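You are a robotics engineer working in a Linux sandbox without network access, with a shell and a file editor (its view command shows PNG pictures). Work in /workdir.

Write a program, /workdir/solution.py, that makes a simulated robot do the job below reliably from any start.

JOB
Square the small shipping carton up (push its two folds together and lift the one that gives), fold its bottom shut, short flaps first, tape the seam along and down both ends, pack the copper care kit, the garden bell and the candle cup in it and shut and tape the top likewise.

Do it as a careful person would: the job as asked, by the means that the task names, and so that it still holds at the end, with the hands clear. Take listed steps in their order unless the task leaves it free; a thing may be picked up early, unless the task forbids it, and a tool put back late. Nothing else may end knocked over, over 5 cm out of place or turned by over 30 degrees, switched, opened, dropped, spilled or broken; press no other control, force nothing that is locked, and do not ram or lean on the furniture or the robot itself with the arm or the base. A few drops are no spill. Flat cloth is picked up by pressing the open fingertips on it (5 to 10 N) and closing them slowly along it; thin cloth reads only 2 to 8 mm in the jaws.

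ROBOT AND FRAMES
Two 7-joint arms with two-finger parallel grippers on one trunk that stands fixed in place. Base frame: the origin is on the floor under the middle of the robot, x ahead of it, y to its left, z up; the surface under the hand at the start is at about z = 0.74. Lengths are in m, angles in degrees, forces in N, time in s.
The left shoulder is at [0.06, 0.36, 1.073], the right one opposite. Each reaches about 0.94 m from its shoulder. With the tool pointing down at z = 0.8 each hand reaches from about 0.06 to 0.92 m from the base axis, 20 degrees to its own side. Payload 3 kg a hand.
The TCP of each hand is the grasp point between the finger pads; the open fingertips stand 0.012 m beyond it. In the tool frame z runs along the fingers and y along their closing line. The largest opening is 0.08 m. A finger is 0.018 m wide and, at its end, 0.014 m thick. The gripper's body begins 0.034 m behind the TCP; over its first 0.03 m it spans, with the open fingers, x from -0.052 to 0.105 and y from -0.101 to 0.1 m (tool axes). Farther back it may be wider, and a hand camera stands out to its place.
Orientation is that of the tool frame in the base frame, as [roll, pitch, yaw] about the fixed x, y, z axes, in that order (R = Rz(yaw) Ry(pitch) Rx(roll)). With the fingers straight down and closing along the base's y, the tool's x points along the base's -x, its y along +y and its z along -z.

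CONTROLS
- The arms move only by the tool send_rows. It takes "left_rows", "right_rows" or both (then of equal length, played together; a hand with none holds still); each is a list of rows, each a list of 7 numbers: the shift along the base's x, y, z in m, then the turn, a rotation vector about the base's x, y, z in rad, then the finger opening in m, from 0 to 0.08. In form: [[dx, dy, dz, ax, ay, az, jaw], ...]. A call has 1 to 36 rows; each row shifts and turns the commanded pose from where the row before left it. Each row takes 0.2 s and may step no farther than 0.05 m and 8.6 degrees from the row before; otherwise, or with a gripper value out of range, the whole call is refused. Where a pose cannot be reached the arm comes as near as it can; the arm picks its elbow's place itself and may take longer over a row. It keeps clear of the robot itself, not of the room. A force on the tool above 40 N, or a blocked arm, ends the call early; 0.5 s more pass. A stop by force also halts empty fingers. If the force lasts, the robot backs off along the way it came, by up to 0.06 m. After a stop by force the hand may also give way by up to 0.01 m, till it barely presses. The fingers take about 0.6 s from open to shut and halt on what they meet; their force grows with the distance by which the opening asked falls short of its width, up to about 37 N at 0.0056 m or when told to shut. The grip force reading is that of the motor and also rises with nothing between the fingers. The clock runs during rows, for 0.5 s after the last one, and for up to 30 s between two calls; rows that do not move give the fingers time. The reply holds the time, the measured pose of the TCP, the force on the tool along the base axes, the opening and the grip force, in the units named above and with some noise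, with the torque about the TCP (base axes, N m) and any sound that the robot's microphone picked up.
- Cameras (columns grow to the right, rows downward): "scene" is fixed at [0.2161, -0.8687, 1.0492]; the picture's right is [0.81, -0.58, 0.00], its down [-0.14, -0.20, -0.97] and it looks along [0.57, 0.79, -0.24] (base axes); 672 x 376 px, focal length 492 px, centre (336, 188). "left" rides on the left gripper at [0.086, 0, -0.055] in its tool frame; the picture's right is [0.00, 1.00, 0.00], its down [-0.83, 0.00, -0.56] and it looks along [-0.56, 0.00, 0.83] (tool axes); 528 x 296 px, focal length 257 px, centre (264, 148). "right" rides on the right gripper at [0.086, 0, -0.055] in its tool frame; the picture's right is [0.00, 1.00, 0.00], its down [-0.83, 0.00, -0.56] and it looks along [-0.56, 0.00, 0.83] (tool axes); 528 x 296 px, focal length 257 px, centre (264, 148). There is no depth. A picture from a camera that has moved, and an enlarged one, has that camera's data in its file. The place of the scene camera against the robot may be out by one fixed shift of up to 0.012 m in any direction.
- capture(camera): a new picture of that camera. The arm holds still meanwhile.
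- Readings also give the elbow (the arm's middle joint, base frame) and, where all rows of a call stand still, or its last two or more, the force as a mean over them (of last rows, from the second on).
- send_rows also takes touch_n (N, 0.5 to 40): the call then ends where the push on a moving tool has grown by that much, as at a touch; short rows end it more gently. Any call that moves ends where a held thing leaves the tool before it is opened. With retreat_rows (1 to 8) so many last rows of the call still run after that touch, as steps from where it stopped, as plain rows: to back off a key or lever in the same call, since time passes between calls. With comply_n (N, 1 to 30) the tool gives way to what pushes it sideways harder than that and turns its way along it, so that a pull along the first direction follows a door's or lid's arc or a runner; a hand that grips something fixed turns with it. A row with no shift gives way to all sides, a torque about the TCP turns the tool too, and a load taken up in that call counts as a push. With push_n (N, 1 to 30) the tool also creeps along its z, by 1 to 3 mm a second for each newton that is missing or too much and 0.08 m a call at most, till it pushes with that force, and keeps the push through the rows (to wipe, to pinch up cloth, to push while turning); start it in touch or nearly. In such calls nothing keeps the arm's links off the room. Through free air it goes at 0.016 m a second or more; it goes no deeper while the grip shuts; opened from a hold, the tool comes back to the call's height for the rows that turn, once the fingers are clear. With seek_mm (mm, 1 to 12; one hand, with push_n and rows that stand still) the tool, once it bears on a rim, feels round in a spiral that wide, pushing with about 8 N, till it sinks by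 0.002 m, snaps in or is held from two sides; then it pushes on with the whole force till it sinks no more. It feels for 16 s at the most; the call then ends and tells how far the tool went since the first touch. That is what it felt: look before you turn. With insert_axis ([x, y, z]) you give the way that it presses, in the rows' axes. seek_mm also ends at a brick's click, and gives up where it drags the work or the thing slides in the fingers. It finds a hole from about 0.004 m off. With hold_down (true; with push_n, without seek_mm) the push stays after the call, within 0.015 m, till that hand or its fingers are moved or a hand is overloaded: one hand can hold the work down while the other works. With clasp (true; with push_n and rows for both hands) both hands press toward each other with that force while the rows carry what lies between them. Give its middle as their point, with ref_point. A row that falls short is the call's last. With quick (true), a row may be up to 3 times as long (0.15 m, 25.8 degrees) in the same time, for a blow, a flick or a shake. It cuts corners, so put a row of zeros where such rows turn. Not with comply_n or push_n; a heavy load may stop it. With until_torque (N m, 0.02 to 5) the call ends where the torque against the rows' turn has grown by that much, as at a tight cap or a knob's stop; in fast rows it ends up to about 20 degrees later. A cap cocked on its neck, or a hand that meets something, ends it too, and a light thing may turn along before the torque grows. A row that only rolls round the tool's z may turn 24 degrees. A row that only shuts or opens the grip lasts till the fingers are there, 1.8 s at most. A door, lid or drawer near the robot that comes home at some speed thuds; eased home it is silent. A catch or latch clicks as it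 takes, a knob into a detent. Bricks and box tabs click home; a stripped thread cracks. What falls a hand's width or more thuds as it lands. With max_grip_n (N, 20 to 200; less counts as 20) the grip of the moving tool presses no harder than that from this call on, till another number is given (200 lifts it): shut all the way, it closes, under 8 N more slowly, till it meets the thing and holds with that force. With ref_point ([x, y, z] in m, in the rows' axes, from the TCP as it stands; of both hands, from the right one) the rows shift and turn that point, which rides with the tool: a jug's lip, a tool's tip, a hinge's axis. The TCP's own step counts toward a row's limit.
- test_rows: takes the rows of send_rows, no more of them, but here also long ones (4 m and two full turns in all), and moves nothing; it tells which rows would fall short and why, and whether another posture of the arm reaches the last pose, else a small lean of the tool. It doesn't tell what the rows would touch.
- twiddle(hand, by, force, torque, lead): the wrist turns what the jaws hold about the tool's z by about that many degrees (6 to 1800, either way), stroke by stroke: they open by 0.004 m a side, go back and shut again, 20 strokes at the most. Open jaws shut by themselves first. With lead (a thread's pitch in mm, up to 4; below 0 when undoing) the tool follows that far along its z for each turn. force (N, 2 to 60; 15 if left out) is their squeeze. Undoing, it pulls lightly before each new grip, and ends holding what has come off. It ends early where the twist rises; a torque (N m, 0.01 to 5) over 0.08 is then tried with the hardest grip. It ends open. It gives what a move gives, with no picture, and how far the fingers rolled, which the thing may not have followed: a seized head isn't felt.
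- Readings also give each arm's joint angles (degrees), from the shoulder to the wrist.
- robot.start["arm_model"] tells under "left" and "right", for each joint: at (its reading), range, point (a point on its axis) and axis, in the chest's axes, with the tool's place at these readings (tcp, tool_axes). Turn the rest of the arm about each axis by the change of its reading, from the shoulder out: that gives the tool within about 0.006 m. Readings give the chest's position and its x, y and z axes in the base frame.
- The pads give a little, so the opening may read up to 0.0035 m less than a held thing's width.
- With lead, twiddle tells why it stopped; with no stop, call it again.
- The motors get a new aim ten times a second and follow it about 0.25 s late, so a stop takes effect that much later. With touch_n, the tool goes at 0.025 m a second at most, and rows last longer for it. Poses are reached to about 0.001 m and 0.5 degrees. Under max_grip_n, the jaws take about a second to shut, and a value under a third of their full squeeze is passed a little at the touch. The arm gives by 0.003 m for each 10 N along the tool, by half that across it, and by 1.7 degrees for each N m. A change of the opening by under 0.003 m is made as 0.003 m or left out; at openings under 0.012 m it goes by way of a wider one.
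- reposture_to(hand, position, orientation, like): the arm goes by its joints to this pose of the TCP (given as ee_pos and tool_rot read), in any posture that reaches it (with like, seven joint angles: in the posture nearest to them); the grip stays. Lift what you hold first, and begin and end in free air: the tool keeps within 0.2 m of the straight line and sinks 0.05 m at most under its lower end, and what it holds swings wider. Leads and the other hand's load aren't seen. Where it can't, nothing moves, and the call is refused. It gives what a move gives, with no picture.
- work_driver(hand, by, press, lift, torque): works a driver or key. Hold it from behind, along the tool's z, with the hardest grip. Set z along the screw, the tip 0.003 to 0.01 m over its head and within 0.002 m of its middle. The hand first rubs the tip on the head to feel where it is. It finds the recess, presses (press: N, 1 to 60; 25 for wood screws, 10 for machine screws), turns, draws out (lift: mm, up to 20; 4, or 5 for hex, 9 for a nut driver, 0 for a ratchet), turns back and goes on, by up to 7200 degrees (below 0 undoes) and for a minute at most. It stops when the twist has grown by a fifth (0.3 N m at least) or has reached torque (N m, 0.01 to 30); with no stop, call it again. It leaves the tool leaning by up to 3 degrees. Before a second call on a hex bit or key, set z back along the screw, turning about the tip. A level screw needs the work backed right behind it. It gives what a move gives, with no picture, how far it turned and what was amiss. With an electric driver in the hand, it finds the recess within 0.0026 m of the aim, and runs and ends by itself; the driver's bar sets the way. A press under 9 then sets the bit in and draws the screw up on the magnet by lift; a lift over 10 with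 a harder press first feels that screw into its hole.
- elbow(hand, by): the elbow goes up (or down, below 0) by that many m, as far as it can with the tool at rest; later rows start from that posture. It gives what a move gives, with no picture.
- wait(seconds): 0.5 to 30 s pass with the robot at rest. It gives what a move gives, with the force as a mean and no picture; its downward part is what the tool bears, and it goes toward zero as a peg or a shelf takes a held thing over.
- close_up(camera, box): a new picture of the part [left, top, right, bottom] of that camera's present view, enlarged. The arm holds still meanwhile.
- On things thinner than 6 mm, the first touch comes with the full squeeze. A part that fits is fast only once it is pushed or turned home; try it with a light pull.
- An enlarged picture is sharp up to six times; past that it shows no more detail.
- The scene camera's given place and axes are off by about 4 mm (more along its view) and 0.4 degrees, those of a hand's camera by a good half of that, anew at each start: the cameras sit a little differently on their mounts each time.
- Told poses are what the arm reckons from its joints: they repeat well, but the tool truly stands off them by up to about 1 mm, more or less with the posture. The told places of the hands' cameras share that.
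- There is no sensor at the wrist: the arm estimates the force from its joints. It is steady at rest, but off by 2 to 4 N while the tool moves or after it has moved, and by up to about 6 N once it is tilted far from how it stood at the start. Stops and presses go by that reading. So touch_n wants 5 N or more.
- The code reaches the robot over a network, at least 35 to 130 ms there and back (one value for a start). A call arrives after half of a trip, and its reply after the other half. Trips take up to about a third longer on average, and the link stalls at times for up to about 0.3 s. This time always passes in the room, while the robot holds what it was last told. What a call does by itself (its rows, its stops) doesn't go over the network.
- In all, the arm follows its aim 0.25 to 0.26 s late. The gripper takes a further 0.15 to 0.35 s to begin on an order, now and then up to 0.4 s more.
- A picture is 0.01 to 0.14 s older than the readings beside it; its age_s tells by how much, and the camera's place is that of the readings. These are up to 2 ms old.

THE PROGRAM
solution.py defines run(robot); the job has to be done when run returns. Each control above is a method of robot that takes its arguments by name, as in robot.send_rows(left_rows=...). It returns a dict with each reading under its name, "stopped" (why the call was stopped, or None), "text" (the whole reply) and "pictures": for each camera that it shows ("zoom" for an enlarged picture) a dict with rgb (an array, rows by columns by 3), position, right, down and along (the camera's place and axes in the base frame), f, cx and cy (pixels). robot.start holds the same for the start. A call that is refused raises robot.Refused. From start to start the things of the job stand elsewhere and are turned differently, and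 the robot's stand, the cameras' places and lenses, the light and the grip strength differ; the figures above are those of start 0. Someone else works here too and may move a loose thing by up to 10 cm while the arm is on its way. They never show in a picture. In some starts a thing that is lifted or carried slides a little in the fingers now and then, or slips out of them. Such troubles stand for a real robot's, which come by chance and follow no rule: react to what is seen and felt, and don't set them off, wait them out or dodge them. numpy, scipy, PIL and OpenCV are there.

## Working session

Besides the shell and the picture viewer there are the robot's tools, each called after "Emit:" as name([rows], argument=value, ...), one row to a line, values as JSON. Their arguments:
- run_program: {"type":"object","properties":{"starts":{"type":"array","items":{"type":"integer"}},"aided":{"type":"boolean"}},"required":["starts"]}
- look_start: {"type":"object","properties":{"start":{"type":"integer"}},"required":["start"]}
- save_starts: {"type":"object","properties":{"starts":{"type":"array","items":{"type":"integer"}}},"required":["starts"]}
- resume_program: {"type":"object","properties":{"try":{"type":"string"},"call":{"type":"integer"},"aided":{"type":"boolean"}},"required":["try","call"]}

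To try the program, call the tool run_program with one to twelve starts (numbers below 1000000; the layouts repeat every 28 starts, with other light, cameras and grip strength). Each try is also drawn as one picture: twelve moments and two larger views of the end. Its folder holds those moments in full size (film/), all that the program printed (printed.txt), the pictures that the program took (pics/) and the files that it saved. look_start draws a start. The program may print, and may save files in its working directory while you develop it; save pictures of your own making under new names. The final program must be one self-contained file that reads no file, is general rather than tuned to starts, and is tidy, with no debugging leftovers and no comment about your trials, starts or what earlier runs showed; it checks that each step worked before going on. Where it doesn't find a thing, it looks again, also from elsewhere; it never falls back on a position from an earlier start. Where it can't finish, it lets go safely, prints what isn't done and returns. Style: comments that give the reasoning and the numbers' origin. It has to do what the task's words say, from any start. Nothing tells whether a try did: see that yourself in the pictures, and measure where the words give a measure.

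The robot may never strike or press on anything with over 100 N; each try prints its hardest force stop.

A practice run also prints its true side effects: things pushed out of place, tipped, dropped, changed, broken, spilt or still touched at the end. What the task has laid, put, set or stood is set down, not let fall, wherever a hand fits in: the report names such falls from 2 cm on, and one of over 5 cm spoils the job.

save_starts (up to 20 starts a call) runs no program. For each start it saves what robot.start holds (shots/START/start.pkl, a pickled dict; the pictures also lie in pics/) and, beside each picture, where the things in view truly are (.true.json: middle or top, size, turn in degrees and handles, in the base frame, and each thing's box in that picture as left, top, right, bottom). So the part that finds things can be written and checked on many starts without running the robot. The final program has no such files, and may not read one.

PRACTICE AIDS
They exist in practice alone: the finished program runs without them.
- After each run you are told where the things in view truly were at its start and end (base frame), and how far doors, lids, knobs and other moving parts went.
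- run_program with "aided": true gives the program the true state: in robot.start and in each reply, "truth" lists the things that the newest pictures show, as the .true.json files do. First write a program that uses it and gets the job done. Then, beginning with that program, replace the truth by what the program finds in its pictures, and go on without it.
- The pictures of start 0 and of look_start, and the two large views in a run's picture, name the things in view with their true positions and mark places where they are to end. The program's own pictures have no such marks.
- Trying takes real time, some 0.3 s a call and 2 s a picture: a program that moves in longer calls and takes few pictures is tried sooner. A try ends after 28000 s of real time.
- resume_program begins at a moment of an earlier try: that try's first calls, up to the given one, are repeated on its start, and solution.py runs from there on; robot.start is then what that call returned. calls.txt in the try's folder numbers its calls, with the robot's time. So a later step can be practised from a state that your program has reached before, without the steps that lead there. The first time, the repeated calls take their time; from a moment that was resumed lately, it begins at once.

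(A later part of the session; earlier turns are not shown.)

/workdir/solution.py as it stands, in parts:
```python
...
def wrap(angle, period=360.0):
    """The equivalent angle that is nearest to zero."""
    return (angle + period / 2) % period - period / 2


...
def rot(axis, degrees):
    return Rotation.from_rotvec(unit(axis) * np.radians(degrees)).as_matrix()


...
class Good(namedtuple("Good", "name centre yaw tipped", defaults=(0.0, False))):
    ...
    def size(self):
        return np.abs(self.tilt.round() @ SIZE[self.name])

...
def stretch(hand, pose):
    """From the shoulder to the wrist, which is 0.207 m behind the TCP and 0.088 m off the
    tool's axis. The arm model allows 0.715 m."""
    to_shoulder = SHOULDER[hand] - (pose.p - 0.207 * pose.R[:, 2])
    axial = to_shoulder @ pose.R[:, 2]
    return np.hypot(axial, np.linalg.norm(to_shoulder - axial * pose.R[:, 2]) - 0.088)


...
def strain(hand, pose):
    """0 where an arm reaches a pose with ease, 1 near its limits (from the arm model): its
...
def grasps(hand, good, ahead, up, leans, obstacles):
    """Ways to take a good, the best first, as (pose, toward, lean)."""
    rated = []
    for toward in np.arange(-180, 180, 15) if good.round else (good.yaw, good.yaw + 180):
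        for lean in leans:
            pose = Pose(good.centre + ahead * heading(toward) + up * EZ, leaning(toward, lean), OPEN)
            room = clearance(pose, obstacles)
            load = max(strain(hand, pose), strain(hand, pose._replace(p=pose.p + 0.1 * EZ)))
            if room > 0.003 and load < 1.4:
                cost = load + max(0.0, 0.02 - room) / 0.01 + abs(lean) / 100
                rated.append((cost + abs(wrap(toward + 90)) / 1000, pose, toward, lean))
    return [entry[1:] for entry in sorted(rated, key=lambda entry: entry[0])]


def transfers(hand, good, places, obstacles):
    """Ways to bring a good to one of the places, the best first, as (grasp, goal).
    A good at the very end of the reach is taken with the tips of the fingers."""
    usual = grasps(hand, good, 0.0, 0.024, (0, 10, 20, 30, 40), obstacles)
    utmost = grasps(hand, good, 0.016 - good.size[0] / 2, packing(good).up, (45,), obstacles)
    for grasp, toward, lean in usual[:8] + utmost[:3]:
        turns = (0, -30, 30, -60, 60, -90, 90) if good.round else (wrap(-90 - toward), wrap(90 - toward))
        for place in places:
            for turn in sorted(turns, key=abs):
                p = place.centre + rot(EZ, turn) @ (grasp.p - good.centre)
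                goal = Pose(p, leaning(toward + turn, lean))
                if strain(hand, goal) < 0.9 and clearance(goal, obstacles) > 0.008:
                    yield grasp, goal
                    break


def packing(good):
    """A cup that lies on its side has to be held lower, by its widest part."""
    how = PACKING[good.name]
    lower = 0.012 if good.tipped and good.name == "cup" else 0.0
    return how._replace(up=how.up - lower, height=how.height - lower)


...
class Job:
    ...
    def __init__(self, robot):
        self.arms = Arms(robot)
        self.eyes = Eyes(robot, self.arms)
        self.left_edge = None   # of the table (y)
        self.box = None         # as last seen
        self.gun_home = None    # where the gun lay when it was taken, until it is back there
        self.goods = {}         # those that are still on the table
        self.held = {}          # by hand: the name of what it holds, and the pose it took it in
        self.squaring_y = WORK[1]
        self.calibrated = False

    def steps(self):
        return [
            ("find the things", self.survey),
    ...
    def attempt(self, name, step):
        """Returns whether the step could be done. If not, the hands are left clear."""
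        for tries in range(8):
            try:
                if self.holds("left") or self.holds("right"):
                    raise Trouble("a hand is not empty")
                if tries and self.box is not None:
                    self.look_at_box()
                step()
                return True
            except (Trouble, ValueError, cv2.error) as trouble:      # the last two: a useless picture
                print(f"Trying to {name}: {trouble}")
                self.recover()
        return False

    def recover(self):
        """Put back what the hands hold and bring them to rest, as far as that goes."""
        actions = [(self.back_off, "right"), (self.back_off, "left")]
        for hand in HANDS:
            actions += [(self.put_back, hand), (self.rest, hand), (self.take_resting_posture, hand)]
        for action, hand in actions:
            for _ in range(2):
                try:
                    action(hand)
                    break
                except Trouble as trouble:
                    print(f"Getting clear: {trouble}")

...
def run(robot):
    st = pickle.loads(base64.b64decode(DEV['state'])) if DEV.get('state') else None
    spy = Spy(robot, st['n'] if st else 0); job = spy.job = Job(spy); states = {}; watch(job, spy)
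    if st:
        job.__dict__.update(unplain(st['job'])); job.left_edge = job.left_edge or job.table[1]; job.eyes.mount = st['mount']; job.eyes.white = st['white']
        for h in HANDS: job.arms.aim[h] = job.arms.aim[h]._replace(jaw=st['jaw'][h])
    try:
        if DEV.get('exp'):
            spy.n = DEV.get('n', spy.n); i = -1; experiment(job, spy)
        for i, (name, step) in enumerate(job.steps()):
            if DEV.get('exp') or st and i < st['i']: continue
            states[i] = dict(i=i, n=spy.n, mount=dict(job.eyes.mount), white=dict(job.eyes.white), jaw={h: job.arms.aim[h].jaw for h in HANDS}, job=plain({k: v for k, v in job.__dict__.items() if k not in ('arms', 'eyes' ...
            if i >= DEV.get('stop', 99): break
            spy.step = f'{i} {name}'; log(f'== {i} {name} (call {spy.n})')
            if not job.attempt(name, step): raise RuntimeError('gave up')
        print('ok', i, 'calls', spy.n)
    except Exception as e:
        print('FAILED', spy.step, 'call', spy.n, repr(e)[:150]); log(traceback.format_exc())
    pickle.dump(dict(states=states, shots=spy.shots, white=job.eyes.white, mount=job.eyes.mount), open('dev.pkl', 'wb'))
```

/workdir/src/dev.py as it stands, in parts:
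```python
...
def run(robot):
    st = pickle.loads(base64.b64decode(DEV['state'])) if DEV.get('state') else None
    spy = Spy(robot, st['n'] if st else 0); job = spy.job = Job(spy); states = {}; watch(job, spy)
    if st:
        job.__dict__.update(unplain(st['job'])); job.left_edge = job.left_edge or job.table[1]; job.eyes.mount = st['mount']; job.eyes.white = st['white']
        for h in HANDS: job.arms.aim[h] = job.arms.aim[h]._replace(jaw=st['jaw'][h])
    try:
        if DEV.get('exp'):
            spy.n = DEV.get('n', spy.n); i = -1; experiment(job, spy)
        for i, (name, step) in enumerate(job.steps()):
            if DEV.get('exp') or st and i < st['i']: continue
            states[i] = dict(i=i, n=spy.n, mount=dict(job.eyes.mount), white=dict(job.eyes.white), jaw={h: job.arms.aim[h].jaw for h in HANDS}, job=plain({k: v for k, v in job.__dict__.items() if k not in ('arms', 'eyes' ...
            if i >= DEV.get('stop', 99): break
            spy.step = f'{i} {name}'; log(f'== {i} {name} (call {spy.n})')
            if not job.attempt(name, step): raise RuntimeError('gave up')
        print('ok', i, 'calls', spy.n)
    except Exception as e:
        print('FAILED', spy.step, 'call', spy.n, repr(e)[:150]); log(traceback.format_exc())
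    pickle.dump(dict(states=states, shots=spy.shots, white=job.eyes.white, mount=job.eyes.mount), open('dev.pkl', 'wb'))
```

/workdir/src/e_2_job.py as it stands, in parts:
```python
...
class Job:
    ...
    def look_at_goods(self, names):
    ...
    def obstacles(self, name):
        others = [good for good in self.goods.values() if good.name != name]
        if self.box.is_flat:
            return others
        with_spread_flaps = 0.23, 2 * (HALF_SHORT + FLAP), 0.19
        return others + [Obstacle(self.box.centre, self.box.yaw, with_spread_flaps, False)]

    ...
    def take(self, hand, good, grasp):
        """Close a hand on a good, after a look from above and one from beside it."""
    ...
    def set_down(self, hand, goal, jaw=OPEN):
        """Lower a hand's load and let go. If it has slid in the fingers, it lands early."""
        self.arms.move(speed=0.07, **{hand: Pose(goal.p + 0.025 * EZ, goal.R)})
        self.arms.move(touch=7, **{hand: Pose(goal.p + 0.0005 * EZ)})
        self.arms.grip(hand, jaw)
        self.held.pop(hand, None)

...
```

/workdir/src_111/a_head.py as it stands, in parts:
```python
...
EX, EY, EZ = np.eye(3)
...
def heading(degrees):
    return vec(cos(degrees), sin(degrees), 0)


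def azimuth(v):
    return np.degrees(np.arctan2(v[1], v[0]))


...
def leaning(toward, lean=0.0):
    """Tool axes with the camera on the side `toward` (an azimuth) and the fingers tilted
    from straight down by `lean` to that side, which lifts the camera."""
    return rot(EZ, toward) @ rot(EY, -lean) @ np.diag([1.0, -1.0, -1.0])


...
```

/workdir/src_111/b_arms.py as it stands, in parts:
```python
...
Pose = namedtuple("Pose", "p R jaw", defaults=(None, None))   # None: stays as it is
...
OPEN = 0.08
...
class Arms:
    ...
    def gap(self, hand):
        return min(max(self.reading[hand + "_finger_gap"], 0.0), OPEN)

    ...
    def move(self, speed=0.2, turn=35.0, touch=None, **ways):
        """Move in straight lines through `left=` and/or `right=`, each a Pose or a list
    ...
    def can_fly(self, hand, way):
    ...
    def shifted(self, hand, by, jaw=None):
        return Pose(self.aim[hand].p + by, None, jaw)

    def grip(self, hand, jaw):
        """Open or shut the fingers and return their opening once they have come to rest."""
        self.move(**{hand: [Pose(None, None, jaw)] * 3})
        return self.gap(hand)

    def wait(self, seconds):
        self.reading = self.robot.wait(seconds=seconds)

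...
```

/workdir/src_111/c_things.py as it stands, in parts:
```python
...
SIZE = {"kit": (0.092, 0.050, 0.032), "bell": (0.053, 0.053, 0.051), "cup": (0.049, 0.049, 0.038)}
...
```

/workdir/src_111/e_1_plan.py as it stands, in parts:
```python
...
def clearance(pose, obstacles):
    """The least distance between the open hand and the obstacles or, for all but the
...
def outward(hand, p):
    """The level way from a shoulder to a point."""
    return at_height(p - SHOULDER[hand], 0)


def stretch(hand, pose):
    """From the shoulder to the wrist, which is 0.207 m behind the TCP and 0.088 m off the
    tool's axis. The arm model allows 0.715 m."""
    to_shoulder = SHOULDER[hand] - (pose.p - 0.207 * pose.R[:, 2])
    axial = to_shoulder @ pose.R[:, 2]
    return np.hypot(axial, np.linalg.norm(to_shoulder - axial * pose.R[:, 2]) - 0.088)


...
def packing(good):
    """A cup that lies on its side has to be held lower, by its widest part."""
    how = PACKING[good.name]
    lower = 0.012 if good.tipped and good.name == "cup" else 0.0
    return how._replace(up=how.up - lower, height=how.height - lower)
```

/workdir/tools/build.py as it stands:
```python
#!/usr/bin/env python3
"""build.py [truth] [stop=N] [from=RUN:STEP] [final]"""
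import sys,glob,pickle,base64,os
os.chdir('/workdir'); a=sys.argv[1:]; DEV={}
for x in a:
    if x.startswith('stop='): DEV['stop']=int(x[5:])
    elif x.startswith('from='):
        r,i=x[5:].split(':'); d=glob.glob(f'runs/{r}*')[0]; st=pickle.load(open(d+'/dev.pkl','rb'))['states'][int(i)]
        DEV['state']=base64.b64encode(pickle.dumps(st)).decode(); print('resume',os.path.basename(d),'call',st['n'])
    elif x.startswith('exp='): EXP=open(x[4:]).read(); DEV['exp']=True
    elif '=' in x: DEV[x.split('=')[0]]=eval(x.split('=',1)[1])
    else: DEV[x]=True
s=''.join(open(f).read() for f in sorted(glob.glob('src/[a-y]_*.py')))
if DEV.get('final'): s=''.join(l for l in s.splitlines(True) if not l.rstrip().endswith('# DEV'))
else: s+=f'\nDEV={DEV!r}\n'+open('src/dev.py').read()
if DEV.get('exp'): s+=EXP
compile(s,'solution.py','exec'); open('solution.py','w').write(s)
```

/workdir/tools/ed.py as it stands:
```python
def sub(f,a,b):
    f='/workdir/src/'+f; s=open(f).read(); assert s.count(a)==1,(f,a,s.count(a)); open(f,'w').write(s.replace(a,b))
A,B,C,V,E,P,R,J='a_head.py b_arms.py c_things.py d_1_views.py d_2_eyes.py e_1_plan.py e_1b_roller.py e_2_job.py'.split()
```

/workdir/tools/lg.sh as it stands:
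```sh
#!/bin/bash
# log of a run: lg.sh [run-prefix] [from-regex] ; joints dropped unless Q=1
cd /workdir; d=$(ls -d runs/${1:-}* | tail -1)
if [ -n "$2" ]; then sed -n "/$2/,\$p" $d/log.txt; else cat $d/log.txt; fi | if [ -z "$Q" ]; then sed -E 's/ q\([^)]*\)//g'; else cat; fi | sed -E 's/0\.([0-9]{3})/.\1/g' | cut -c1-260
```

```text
truly, at the end (base frame, m): small shipping carton middle [0.677, -0.023, 0.797], turned 1.0 degrees; small shipping carton front top flap middle [0.677, -0.061, 0.853], turned to 90.4 degrees (shut 90.0, open 0.0); small shipping carton left top flap middle [0.607, -0.099, 0.846], turned to 95.1 degrees (shut 90.0, open 0.0); small shipping carton back top flap middle [0.685, -0.139, 0.853], turned to 90.2 degrees (shut 90.0, open 0.0); small shipping carton left wall middle [0.569, -0.102, 0.797], turned to 87.5 degrees (shut 90.0, open 0.0); small shipping carton back wall middle [0.685, -0.177, 0.797], turned to 92.5 degrees (shut 90.0, open 0.0)
truly, parts that move: small shipping carton back bottom flap turns from 90 (shut) to 0 (open) degrees: 0 at the start, -4.7 to 90.5 on the way, 90 at the end; small shipping carton front bottom flap turns from 90 (shut) to 0 (open) degrees: 0 at the start, 0 to 90.4 on the way, 90 at the end; small shipping carton right bottom flap turns from 90 (shut) to 0 (open) degrees: -0 at the start, -0 to 163.2 on the way, 93.2 at the end; small shipping carton left bottom flap turns from 90 (shut) to 0 (open) degrees: 0 at the start, 0 to 155.2 on the way, 89.7 at the end; small shipping carton back wall turns from 90 (shut) to 0 (open) degrees: 178 at the start, 49.4 to 178 on the way, 92.5 at the end; small shipping carton left wall turns from 90 (shut) to 0 (open) degrees: 2 at the start, 2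 to 130.6 on the way, 87.5 at the end; small shipping carton back top flap turns from 90 (shut) to 0 (open) degrees: 0 at the start, -120.3 to 90.4 on the way, 90.2 at the end; small shipping carton front top flap turns from 90 (shut) to 0 (open) degrees: 0 at the start, -120.1 to 90.4 on the way, 90.4 at the end
ok 16 calls 418

start 170: the program ran to its end; ended at 750 s after 417 calls; force stops 0; side effects: none; picture: runs/114_start170/film.png
truly, at the start (base frame, m): small shipping carton middle [0.74, -0.175, 0.742], turned -90.0 degrees; copper care kit middle [0.685, 0.122, 0.756], turned 26.0 degrees; small shipping carton inside top [0.69, -0.175, 0.818], turned -90.0 degrees; garden bell middle [0.784, 0.125, 0.765], turned -76.0 degrees; candle cup middle [0.805, 0.207, 0.759], turned 146.0 degrees; small shipping carton back bottom flap middle [0.646, -0.325, 0.751], turned to 0.0 degrees (shut 90.0, open 0.0); small shipping carton back wall middle [0.74, -0.325, 0.751], turned to 178.0 degrees (shut 90.0, open 0.0); small shipping carton right bottom flap middle [0.65, -0.36, 0.744], turned to -0.0 degrees (shut 90.0, open 0.0); small shipping carton front bottom flap middle [0.646, -0.175, 0.742], turned to 0.0 degrees (shut 90.0, open 0.0); small shipping carton left bottom flap middle [0.65, -0.14, 0.748], turned to 0.0 degrees (shut 90.0, open 0.0); small shipping carton right wall middle [0.74, -0.36, 0.744], turned to 2.0 degrees (shut 90.0, open 0.0); small shipping carton left wall middle [0.74, -0.14, 0.748], turned to 2.0 degrees (shut 90.0, open 0.0); small shipping carton back top flap middle [0.834, -0.325, 0.751], turned to 0.0 degrees (shut 90.0, open 0.0); small shipping carton right top flap middle [0.83,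 -0.36, 0.744], turned to -0.0 degrees (shut 90.0, open 0.0); small shipping carton front top flap middle [0.834, -0.175, 0.742], turned to 0.0 degrees (shut 90.0, open 0.0); small shipping carton left top flap middle [0.83, -0.14, 0.748], turned to 0.0 degrees (shut 90.0, open 0.0)
truly, at the end (base frame, m): small shipping carton middle [0.678, -0.024, 0.797], turned 1.0 degrees; small shipping carton front top flap middle [0.678, -0.062, 0.853], turned to 90.4 degrees (shut 90.0, open 0.0); small shipping carton left top flap middle [0.609, -0.101, 0.846], turned to 94.2 degrees (shut 90.0, open 0.0); small shipping carton back top flap middle [0.686, -0.139, 0.853], turned to 90.2 degrees (shut 90.0, open 0.0); small shipping carton left wall middle [0.571, -0.103, 0.797], turned to 87.4 degrees (shut 90.0, open 0.0); small shipping carton back wall middle [0.687, -0.178, 0.797], turned to 92.6 degrees (shut 90.0, open 0.0)
truly, parts that move: small shipping carton back bottom flap turns from 90 (shut) to 0 (open) degrees: 0 at the start, -5.6 to 90.4 on the way, 90 at the end; small shipping carton back wall turns from 90 (shut) to 0 (open) degrees: 178 at the start, 50.5 to 178 on the way, 92.6 at the end; small shipping carton right bottom flap turns from 90 (shut) to 0 (open) degrees: -0 at the start, -0 to 155.6 on the way, 89.7 at the end; small shipping carton front bottom flap turns from 90 (shut) to 0 (open) degrees: 0 at the start, -1.2 to 90.5 on the way, 90 at the end; small shipping carton left bottom flap turns from 90 (shut) to 0 (open) degrees: 0 at the start, 0 to 163.4 on the way, 93.6 at the end; small shipping carton right wall turns from 90 (shut) to 0 (open) degrees: 2 at the start, 2 to 129.5 on the way, 87.4 at the end; small shipping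 carton left wall turns from 90 (shut) to 0 (open) degrees: 2 at the start, 2 to 129.5 on the way, 87.4 at the end; small shipping carton back top flap turns from 90 (shut) to 0 (open) degrees: 0 at the start, -117.4 to 90.4 on the way, 90.2 at the end
ok 16 calls 417

start 171: the program ran to its end; ended at 728 s after 414 calls; force stops 0; side effects: none; picture: runs/114_start171/film.png
truly, at the start (base frame, m): small shipping carton middle [0.716, -0.219, 0.742], turned -64.0 degrees; copper care kit middle [0.749, 0.054, 0.756], turned -32.0 degrees; small shipping carton inside top [0.671, -0.24, 0.818], turned -64.0 degrees; garden bell middle [0.868, 0.016, 0.765], turned -12.0 degrees; candle cup middle [0.707, 0.174, 0.759], turned -45.0 degrees; small shipping carton left bottom flap middle [0.619, -0.226, 0.748], turned to 0.0 degrees (shut 90.0, open 0.0); small shipping carton front bottom flap middle [0.631, -0.26, 0.742], turned to 0.0 degrees (shut 90.0, open 0.0); small shipping carton back bottom flap middle [0.696, -0.394, 0.751], turned to 0.0 degrees (shut 90.0, open 0.0); small shipping carton left wall middle [0.7, -0.187, 0.748], turned to 2.0 degrees (shut 90.0, open 0.0); small shipping carton right bottom flap middle [0.715, -0.424, 0.744], turned to -0.0 degrees (shut 90.0, open 0.0); small shipping carton back wall middle [0.781, -0.354, 0.751], turned to 178.0 degrees (shut 90.0, open 0.0); small shipping carton left top flap middle [0.781, -0.148, 0.748], turned to 0.0 degrees (shut 90.0, open 0.0); small shipping carton front top flap middle [0.8, -0.178, 0.742], turned to 0.0 degrees (shut 90.0, open 0.0); small shipping carton back top flap middle [0.865, -0.313, 0.751], turned to 0.0 degrees (shut 90.0, open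 0.0)
truly, at the end (base frame, m): small shipping carton middle [0.677, -0.023, 0.797], turned 1.0 degrees; small shipping carton front top flap middle [0.677, -0.061, 0.853], turned to 90.4 degrees (shut 90.0, open 0.0); small shipping carton left top flap middle [0.607, -0.099, 0.847], turned to 93.7 degrees (shut 90.0, open 0.0); small shipping carton back top flap middle [0.685, -0.138, 0.853], turned to 90.2 degrees (shut 90.0, open 0.0); small shipping carton left wall middle [0.569, -0.101, 0.797], turned to 87.4 degrees (shut 90.0, open 0.0); small shipping carton back wall middle [0.686, -0.176, 0.797], turned to 92.6 degrees (shut 90.0, open 0.0)
truly, parts that move: small shipping carton left bottom flap turns from 90 (shut) to 0 (open) degrees: 0 at the start, 0 to 159.7 on the way, 91.4 at the end; small shipping carton front bottom flap turns from 90 (shut) to 0 (open) degrees: 0 at the start, 0 to 90.4 on the way, 90 at the end; small shipping carton back bottom flap turns from 90 (shut) to 0 (open) degrees: 0 at the start, -4.1 to 90.4 on the way, 90 at the end; small shipping carton left wall turns from 90 (shut) to 0 (open) degrees: 2 at the start, 2 to 130.3 on the way, 87.4 at the end; small shipping carton right bottom flap turns from 90 (shut) to 0 (open) degrees: -0 at the start, -0 to 158.7 on the way, 90.6 at the end; small shipping carton back wall turns from 90 (shut) to 0 (open) degrees: 178 at the start, 49.7 to 178 on the way, 92.6 at the end; small shipping carton left top flap turns from 90 (shut) to 0 (open) degrees: 0 at the start, 0 to 157.9 on the way, 93.7 at the end; small shipping carton front top flap turns from 90 (shut) to 0 (open) degrees: 0 at the start, -119.9 to 90.4 on the way, 90.4 at the end
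ok 16 calls 414
```

```bash
cd /workdir && tools/lg.sh 114_start167 | grep -E "find_good bell|!!|lies" | head -12 | cut -c1-150; tools/lg.sh 114_start167 | tail -22 | head -8 | cut -c1-150; tools/lg.sh 114_start160 | grep -B6 -A2 "!! recover" | cut -c1-200; ls runs/114_start167/pics | grep png | tail -2; cp runs/114_start167/pics/$(ls runs/114_start167/pics | grep left.png | tail -2 | head -1) v/a.png
```

```text
   > find_good bell (.8177 .0671) -0  met 1.00 err (-0.3 0.1) -0.0 tilt 0
   > find_good bell (.8178 .0668) -0  met 1.00 err (-0.2 -0.2) -0.0 tilt 0
   > find_good bell (.8193 .0678) -0  met 1.00 err (1.3 0.8) -0.0 tilt 0
   > lies_there False
!! recover <run_path>.Trouble: the bell is not between the fingers
   > find_good bell (.9081 .0335) -0  met 1.00 err (-0.9 0.5) -0.0 tilt 0
   > lies_there True
!! recover <run_path>.Trouble: stopped in row 5 (left hand): the held thing left the tool; the commanded pose is now the measured one
   > find_good bell (.9088 .0330) -0  met 0.96 err (-0.2 -0.0) -0.0 tilt 0
   > lies_there True
   > find_good bell (.9090 .0331) -0  met 1.00 err (0.0 0.1) -0.0 tilt 0
   > lies_there True
113 [192] back_off:1305<recover:1279 R p(.534 -.273 1.201) F(0 0 2) g80.0 
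114 [193] back_off:1305<recover:1279 L p(.499 .480 1.149) F(2 -1 -0) g79.7 
115 [197] rest:1318<recover:1279 L p(.536 .071 1.202) F(1 1 -1) g79.7 
116 [198] take_resting_posture:1326<rest:1320 L p(.536 .072 1.201) F(0 -0 -1) g79.7 
117 [199] rest:1318<recover:1279 R p(.536 -.272 1.201) F(1 0 1) g80.0 
   > find_flat lying (.6869 -.2054) yaw 105.7 shear -88.0 flaps (0 0 0 0) err (-0.8 1.7) -0.3
120 [203] look_at_goods:1397<park_goods:1526 L p(.609 .120 1.196) F(-1 -1 1) g79.7 
   > find_good kit (.5993 .2529) -90  met 0.98 err (0.3 -0.1) -0.1 tilt 0
203 [366] look_at_goods:1397<pack:1551 L p(.609 .120 1.197) F(-1 2 0) g80.0 
   > find_good kit (.7139 .3457) -94  met 0.98 err (-1.1 0.7) 0.5 tilt 0
205 [369] take:1451<put_in_box:1570 L p(.715 .373 .870) F(-0 1 -1) g80.0 
   > find_good kit (.7145 .3458) -94  met 1.00 err (-0.5 0.8) 0.4 tilt 0
207 [371] take:1457<put_in_box:1570 L p(.717 .373 .820) F(-0 -1 0) g80.0 
208 [373] take:1458<put_in_box:1570 L p(.717 .373 .786) F(0 0 1) g80.0 stopped in row 2 (left hand): the force on the tool changed by as much as was asked; the commanded pose now lies on the row's lin
!! recover <run_path>.Trouble: a finger came down on the kit
209 [374] back_off:1305<recover:1279 R p(.534 -.273 1.201) F(-1 -0 -0) g80.0 
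210 [378] back_off:1305<recover:1279 L p(.717 .367 1.060) F(1 -1 -1) g80.0 
143_right.png
145_left.png
```

View /workdir/v/a.png

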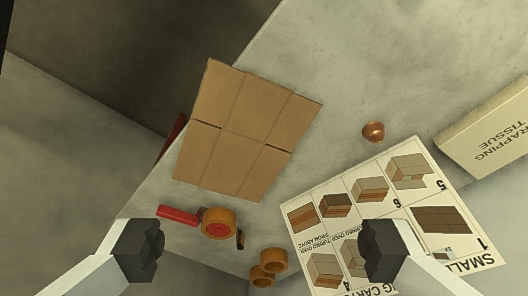

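```bash
cd /workdir && cat > ex/t15.py <<'E'
def experiment(job, spy):
    A = job.arms; spy.step = '1 park'; job.look_at_goods(SIZE); g = job.goods['bell']
    out = azimuth(outward('left', g.centre))
    for up in (0.024, 0.03, 0.046):
        for lean in (40, 45, 52):
            row = []
            for short in (0.006, 0.0105, 0.014, 0.018, 0.022):
                p = Pose(g.centre - short * heading(out) + up * EZ, leaning(out, lean), OPEN)
                ok = A.can_fly('left', [p._replace(p=p.p + 0.1 * EZ), p])
                row.append(f'{short}:{"Y" if ok else "n"} {stretch("left", p):.3f}')
            print(up, lean, *row, f'clear {clearance(p, job.obstacles("bell")):.3f}')
E
python3 tools/build.py from=114_start167:1 exp=ex/t15.py n=119
```

```text
resume 114_start167 call 7
```

Emit:
resume_program(try="114_start167", call=119, aided=true)

```text
start 167: the program ran to its end; ended at 210 s after 47 calls; force stops 0; side effects: none; picture: runs/115_start167/film.png
truly, at the start (base frame, m): small shipping carton middle [0.667, -0.135, 0.742], turned -74.0 degrees; copper care kit middle [0.673, 0.143, 0.756], turned -35.0 degrees; small shipping carton inside top [0.619, -0.149, 0.818], turned -74.0 degrees; garden bell middle [0.818, 0.067, 0.765], turned 56.0 degrees; candle cup middle [0.895, 0.205, 0.759], turned -89.0 degrees; small shipping carton front bottom flap middle [0.577, -0.161, 0.742], turned to 0.0 degrees (shut 90.0, open 0.0); small shipping carton left bottom flap middle [0.571, -0.126, 0.748], turned to 0.0 degrees (shut 90.0, open 0.0); small shipping carton back bottom flap middle [0.617, -0.305, 0.751], turned to 0.0 degrees (shut 90.0, open 0.0); small shipping carton left wall middle [0.657, -0.101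, 0.748], turned to 2.0 degrees (shut 90.0, open 0.0); small shipping carton right bottom flap middle [0.631, -0.338, 0.744], turned to -0.0 degrees (shut 90.0, open 0.0); small shipping carton back wall middle [0.708, -0.28, 0.751], turned to 178.0 degrees (shut 90.0, open 0.0); small shipping carton right wall middle [0.717, -0.314, 0.744], turned to 2.0 degrees (shut 90.0, open 0.0); small shipping carton left top flap middle [0.744, -0.077, 0.748], turned to 0.0 degrees (shut 90.0, open 0.0); small shipping carton front top flap middle [0.757, -0.11, 0.742], turned to 0.0 degrees (shut 90.0, open 0.0); small shipping carton back top flap middle [0.798, -0.254, 0.751], turned to 0.0 degrees (shut 90.0, open 0.0); small shipping carton right top flap middle [0.804, -0.289, 0.744], turned to -0.0 degrees (shut 90.0, open 0.0)
truly, at the end (base frame, m): small shipping carton middle [0.667, -0.135, 0.742], turned -74.0 degrees; copper care kit middle [0.599, 0.253, 0.756], turned -90.0 degrees; small shipping carton inside top [0.619, -0.149, 0.818], turned -74.0 degrees; garden bell middle [0.909, 0.033, 0.765], turned 57.0 degrees; candle cup middle [0.689, 0.278, 0.759], turned -89.0 degrees
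truly, parts that move: small shipping carton front bottom flap turns from 90 (shut) to 0 (open) degrees: 0 at the start, 0 to 0 on the way, 0 at the end; small shipping carton left bottom flap turns from 90 (shut) to 0 (open) degrees: 0 at the start, 0 to 0 on the way, 0 at the end; small shipping carton back bottom flap turns from 90 (shut) to 0 (open) degrees: 0 at the start, 0 to 0 on the way, 0 at the end; small shipping carton left wall turns from 90 (shut) to 0 (open) degrees: 2 at the start, 2 to 2 on the way, 2 at the end; small shipping carton right bottom flap turns from 90 (shut) to 0 (open) degrees: -0 at the start, -0 to -0 on the way, -0 at the end; small shipping carton back wall turns from 90 (shut) to 0 (open) degrees: 178 at the start, 178 to 178 on the way, 178 at the end; small shipping carton right wall turns from 90 (shut) to 0 (open) degrees: 2 at the start, 2 to 2 on the way, 2 at the end; small shipping carton left top flap turns from 90 (shut) to 0 (open) degrees: 0 at the start, 0 to 0 on the way, 0 at the end
0.024 40 0.006:n 0.733 0.0105:n 0.728 0.014:n 0.725 0.018:Y 0.721 0.022:Y 0.717 clear 0.035
0.024 45 0.006:n 0.730 0.0105:n 0.726 0.014:n 0.722 0.018:Y 0.719 0.022:Y 0.715 clear 0.030
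0.024 52 0.006:n 0.730 0.0105:n 0.726 0.014:n 0.723 0.018:Y 0.719 0.022:Y 0.715 clear 0.020
0.03 40 0.006:n 0.731 0.0105:n 0.727 0.014:n 0.723 0.018:Y 0.719 0.022:Y 0.715 clear 0.041
0.03 45 0.006:n 0.728 0.0105:n 0.724 0.014:Y 0.721 0.018:Y 0.717 0.022:Y 0.713 clear 0.036
0.03 52 0.006:n 0.728 0.0105:n 0.724 0.014:Y 0.721 0.018:Y 0.717 0.022:Y 0.713 clear 0.026
0.046 40 0.006:n 0.727 0.0105:n 0.722 0.014:Y 0.719 0.018:Y 0.715 0.022:Y 0.711 clear 0.047
0.046 45 0.006:n 0.724 0.0105:Y 0.719 0.014:Y 0.716 0.018:Y 0.712 0.022:Y 0.708 clear 0.052
0.046 52 0.006:n 0.723 0.0105:Y 0.719 0.014:Y 0.715 0.018:Y 0.712 0.022:Y 0.708 clear 0.042
ok 16 calls 166
```

```bash
cd /workdir && cat > ex/t15.py <<'E'
def experiment(job, spy):
    A = job.arms; spy.step = '1 park'; job.look_at_goods(SIZE)
    for name, shorts in (('bell', (0.018, 0.021, 0.024, 0.027)), ('cup', (0.016, 0.02, 0.024))):
      for short in shorts:
        g = job.goods[name]; out = azimuth(outward('left', g.centre))
        p = Pose(g.centre - short * heading(out) + packing(g).up * EZ, leaning(out, 45), OPEN)
        if name == 'cup': p = Pose(g.centre - short * heading(-30) + packing(g).up * EZ, leaning(-30, 25), OPEN)
        try:
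            job.take('left', g, p); gap = A.gap('left'); q = A.aim['left']
            A.move(speed=0.08, left=A.shifted('left', 0.03 * EZ)); A.wait(3); gap2 = A.gap('left')
            job.set_down('left', q)
        except Trouble as e: print(e); A.grip('left', OPEN); gap = gap2 = 0
        A.move(left=A.shifted('left', 0.1 * EZ)); job.look_at_goods([name])
        print(name, short, gap, gap2, (job.goods[name].centre - g.centre) * 1000, job.goods[name].tipped)
E
python3 tools/build.py from=114_start167:1 exp=ex/t15.py n=119
```

```text
resume 114_start167 call 7
```

Emit:
resume_program(try="114_start167", call=119, aided=true)

```text
start 167: the program ran to its end; ended at 394 s after 84 calls; force stops 0; side effects: none; picture: runs/116_start167/film.png
truly, at the start (base frame, m): small shipping carton middle [0.667, -0.135, 0.742], turned -74.0 degrees; copper care kit middle [0.673, 0.143, 0.756], turned -35.0 degrees; small shipping carton inside top [0.619, -0.149, 0.818], turned -74.0 degrees; garden bell middle [0.818, 0.067, 0.765], turned 56.0 degrees; candle cup middle [0.895, 0.205, 0.759], turned -89.0 degrees; small shipping carton front bottom flap middle [0.577, -0.161, 0.742], turned to 0.0 degrees (shut 90.0, open 0.0); small shipping carton left bottom flap middle [0.571, -0.126, 0.748], turned to 0.0 degrees (shut 90.0, open 0.0); small shipping carton back bottom flap middle [0.617, -0.305, 0.751], turned to 0.0 degrees (shut 90.0, open 0.0); small shipping carton left wall middle [0.657, -0.101, 0.748], turned to 2.0 degrees (shut 90.0, open 0.0); small shipping carton right bottom flap middle [0.631, -0.338, 0.744], turned to -0.0 degrees (shut 90.0, open 0.0); small shipping carton back wall middle [0.708, -0.28,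 0.751], turned to 178.0 degrees (shut 90.0, open 0.0); small shipping carton right wall middle [0.717, -0.314, 0.744], turned to 2.0 degrees (shut 90.0, open 0.0); small shipping carton left top flap middle [0.744, -0.077, 0.748], turned to 0.0 degrees (shut 90.0, open 0.0); small shipping carton front top flap middle [0.757, -0.11, 0.742], turned to 0.0 degrees (shut 90.0, open 0.0); small shipping carton back top flap middle [0.798, -0.254, 0.751], turned to 0.0 degrees (shut 90.0, open 0.0); small shipping carton right top flap middle [0.804, -0.289, 0.744], turned to -0.0 degrees (shut 90.0, open 0.0)
truly, at the end (base frame, m): small shipping carton middle [0.667, -0.135, 0.742], turned -74.0 degrees; copper care kit middle [0.599, 0.253, 0.756], turned -90.0 degrees; small shipping carton inside top [0.619, -0.149, 0.818], turned -74.0 degrees; garden bell middle [0.924, 0.03, 0.765], turned 77.0 degrees; candle cup middle [0.692, 0.28, 0.759], turned -94.0 degrees
truly, parts that move: small shipping carton front bottom flap turns from 90 (shut) to 0 (open) degrees: 0 at the start, 0 to 0 on the way, 0 at the end; small shipping carton left bottom flap turns from 90 (shut) to 0 (open) degrees: 0 at the start, 0 to 0 on the way, 0 at the end; small shipping carton back bottom flap turns from 90 (shut) to 0 (open) degrees: 0 at the start, 0 to 0 on the way, 0 at the end; small shipping carton left wall turns from 90 (shut) to 0 (open) degrees: 2 at the start, 2 to 2 on the way, 2 at the end; small shipping carton right bottom flap turns from 90 (shut) to 0 (open) degrees: -0 at the start, -0 to -0 on the way, -0 at the end; small shipping carton back wall turns from 90 (shut) to 0 (open) degrees: 178 at the start, 178 to 178 on the way, 178 at the end; small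 shipping carton right wall turns from 90 (shut) to 0 (open) degrees: 2 at the start, 2 to 2 on the way, 2 at the end; small shipping carton left top flap turns from 90 (shut) to 0 (open) degrees: 0 at the start, 0 to 0 on the way, 0 at the end
bell 0.018 0.0381 0.0378 [0.5672 1.0719 0.    ] False
the fingers missed the bell
bell 0.021 0 0 [14.8007 -3.9246  0.    ] False
a pose was out of reach
bell 0.024 0 0 [-0.2687 -0.2302  0.    ] False
a pose was out of reach
bell 0.027 0 0 [ 0.3719 -0.3673  0.    ] False
cup 0.016 0.047 0.047 [-0.6391  0.5471  0.    ] False
cup 0.02 0.0438 0.0438 [ 1.874  -0.4661  0.    ] False
cup 0.024 0.0432 0.0432 [1.7389 1.9715 0.    ] False
ok 16 calls 203
```

```bash
cd /workdir && python3 - <<'E'
exec(open('tools/ed.py').read())
sub(P,'''    A good at the very end of the reach is taken with the tips of the fingers."""
    usual = grasps(hand, good, 0.0, 0.024, (0, 10, 20, 30, 40), obstacles)
    utmost = grasps(hand, good, 0.016 - good.size[0] / 2, packing(good).up, (45,), obstacles)
    for grasp, toward, lean in usual[:8] + utmost[:3]:
''','''    A good at the very end of the reach is taken with the tips of the fingers: by 16 mm of
    it, or a round one by 9 mm. With less, the kit would swing down and the bell squirt out."""
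    ways = grasps(hand, good, 0.0, 0.024, (0, 10, 20, 30, 40), obstacles)[:8]
    for depth in (0.016, 0.009) if good.round else (0.016,):
        ways += grasps(hand, good, depth - good.size[0] / 2, packing(good).up, (45,), obstacles)[:3]
    for grasp, toward, lean in ways:
''')
sub(P,'load < 1.4','load < 1.5')
sub(P,'The arm model allows 0.715 m.','The arm model allows 0.72 m.')
E
grep -n "islice" src/*.py; python3 tools/build.py from=114_start167:1 stop=2; python3 - <<'E'
s=open('/workdir/solution.py').read()
print(len(s.splitlines()))
E
```

```text
src/a_head.py:14:from itertools import islice
src/e_2_job.py:262:        for grasp, goal in islice(transfers(hand, good, places, self.obstacles(good.name)), 40):
resume 114_start167 call 7
2191
```

```bash
cd /workdir && python3 - <<'E'
exec(open('tools/ed.py').read())
s=open('src/'+P).read()
a=s.index('def transfers('); b=s.index('def packing(')
s=s[:a]+'''def transfers(hand, good, places, obstacles):
    """Ways to bring a good to one of the places, the best first, as (grasp, goal).
    A good at the very end of the reach is taken with the tips of the fingers: by 16 mm of
    it, or a round one by 9 mm. With less, the kit would swing down and the bell squirt out."""
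    def goals(grasp, toward, lean):
        turns = (0, -30, 30, -60, 60, -90, 90) if good.round else (wrap(-90 - toward), wrap(90 - toward))
        for place in places:
            for turn in sorted(turns, key=abs):
                p = place.centre + rot(EZ, turn) @ (grasp.p - good.centre)
                goal = Pose(p, leaning(toward + turn, lean))
                if strain(hand, goal) < 0.9 and clearance(goal, obstacles) > 0.008:
                    yield grasp, goal
                    break

    ways = grasps(hand, good, 0.0, 0.024, (0, 10, 20, 30, 40), obstacles)[:8]
    for depth in (0.016, 0.009) if good.round else (0.016,):
        ways += grasps(hand, good, depth - good.size[0] / 2, packing(good).up, (45,), obstacles)[:3]
    for way in ways:
        yield from islice(goals(*way), 5)


'''+s[b:]
open('src/'+P,'w').write(s)
sub(J,'in islice(transfers(hand, good, places, self.obstacles(good.name)), 40):','in transfers(hand, good, places, self.obstacles(good.name)):')
E
python3 tools/build.py from=114_start167:1 stop=2 && sed -i "s/spy = Spy(robot, st\['n'\] if st else 0)/spy = Spy(robot, 119)/" solution.py
```

```text
resume 114_start167 call 7
```

Emit:
resume_program(try="114_start167", call=119, aided=true)

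```text
start 167: the program ran to its end; ended at 238 s after 17 calls; force stops 0; side effects: none; picture: runs/117_start167/film.png
truly, at the start (base frame, m): small shipping carton middle [0.667, -0.135, 0.742], turned -74.0 degrees; copper care kit middle [0.673, 0.143, 0.756], turned -35.0 degrees; small shipping carton inside top [0.619, -0.149, 0.818], turned -74.0 degrees; garden bell middle [0.818, 0.067, 0.765], turned 56.0 degrees; candle cup middle [0.895, 0.205, 0.759], turned -89.0 degrees; small shipping carton front bottom flap middle [0.577, -0.161, 0.742], turned to 0.0 degrees (shut 90.0, open 0.0); small shipping carton left bottom flap middle [0.571, -0.126, 0.748], turned to 0.0 degrees (shut 90.0, open 0.0); small shipping carton back bottom flap middle [0.617, -0.305, 0.751], turned to 0.0 degrees (shut 90.0, open 0.0); small shipping carton left wall middle [0.657, -0.101, 0.748], turned to 2.0 degrees (shut 90.0, open 0.0); small shipping carton right bottom flap middle [0.631, -0.338, 0.744], turned to -0.0 degrees (shut 90.0, open 0.0); small shipping carton back wall middle [0.708, -0.28, 0.751], turned to 178.0 degrees (shut 90.0, open 0.0); small shipping carton right wall middle [0.717, -0.314, 0.744], turned to 2.0 degrees (shut 90.0, open 0.0); small shipping carton left top flap middle [0.744, -0.077, 0.748], turned to 0.0 degrees (shut 90.0, open 0.0); small shipping carton front top flap middle [0.757, -0.11, 0.742], turned to 0.0 degrees (shut 90.0, open 0.0); small shipping carton back top flap middle [0.798, -0.254, 0.751], turned to 0.0 degrees (shut 90.0, open 0.0); small shipping carton right top flap middle [0.804, -0.289, 0.744], turned to -0.0 degrees (shut 90.0, open 0.0)
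truly, at the end (base frame, m): small shipping carton middle [0.667, -0.135, 0.742], turned -74.0 degrees; copper care kit middle [0.599, 0.253, 0.756], turned -90.0 degrees; small shipping carton inside top [0.619, -0.149, 0.818], turned -74.0 degrees; garden bell middle [0.78, 0.339, 0.765], turned -3.0 degrees; candle cup middle [0.689, 0.278, 0.759], turned -89.0 degrees
truly, parts that move: small shipping carton front bottom flap turns from 90 (shut) to 0 (open) degrees: 0 at the start, 0 to 0 on the way, 0 at the end; small shipping carton left bottom flap turns from 90 (shut) to 0 (open) degrees: 0 at the start, 0 to 0 on the way, 0 at the end; small shipping carton back bottom flap turns from 90 (shut) to 0 (open) degrees: 0 at the start, 0 to 0 on the way, 0 at the end; small shipping carton left wall turns from 90 (shut) to 0 (open) degrees: 2 at the start, 2 to 2 on the way, 2 at the end; small shipping carton right bottom flap turns from 90 (shut) to 0 (open) degrees: -0 at the start, -0 to -0 on the way, -0 at the end; small shipping carton back wall turns from 90 (shut) to 0 (open) degrees: 178 at the start, 178 to 178 on the way, 178 at the end; small shipping carton right wall turns from 90 (shut) to 0 (open) degrees: 2 at the start, 2 to 2 on the way, 2 at the end; small shipping carton left top flap turns from 90 (shut) to 0 (open) degrees: 0 at the start, 0 to 0 on the way, 0 at the end
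ok 2 calls 136
```

```bash
cd /workdir && python3 - <<'E'
exec(open('tools/ed.py').read())
sub(J,'''        self.calibrated = False

''','''        self.calibrated = False
        self.failures = Trouble, robot.Refused, ValueError, cv2.error     # the last two: a useless picture

''')
sub(J,'''            except (Trouble, ValueError, cv2.error) as trouble:      # the last two: a useless picture
''','''            except self.failures as trouble:
''')
sub(J,'''                except Trouble as trouble:
                    print(f"Getting clear''','''                except self.failures as trouble:
                    print(f"Getting clear''')
sub('dev.py',"('arms', 'eyes', 'recover', 'take_gun')","('arms', 'eyes', 'recover', 'take_gun', 'failures')")
E
awk 'length>110 && !/# DEV$/' src/[a-y]_*.py; rm -rf src_117; cp -r src src_117; python3 tools/build.py final; grep -c DEV solution.py; wc -l solution.py; python3 -m pyflakes solution.py 2>&1 | head; python3 -c "
import ast,re,collections
s=open('solution.py').read(); t=ast.parse(s)
names=[n.name for n in ast.walk(t) if isinstance(n,(ast.FunctionDef,ast.ClassDef))]+[x.id for n in t.body if isinstance(n,ast.Assign) for y in n.targets for x in ast.walk(y) if isinstance(x,ast.Name)]
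print([n for n in set(names) if len(re.findall(r'\b'+n+r'\b',s))<2])"
```

```text
0
2047 solution.py
python3.13: No module named pyflakes
[]
```

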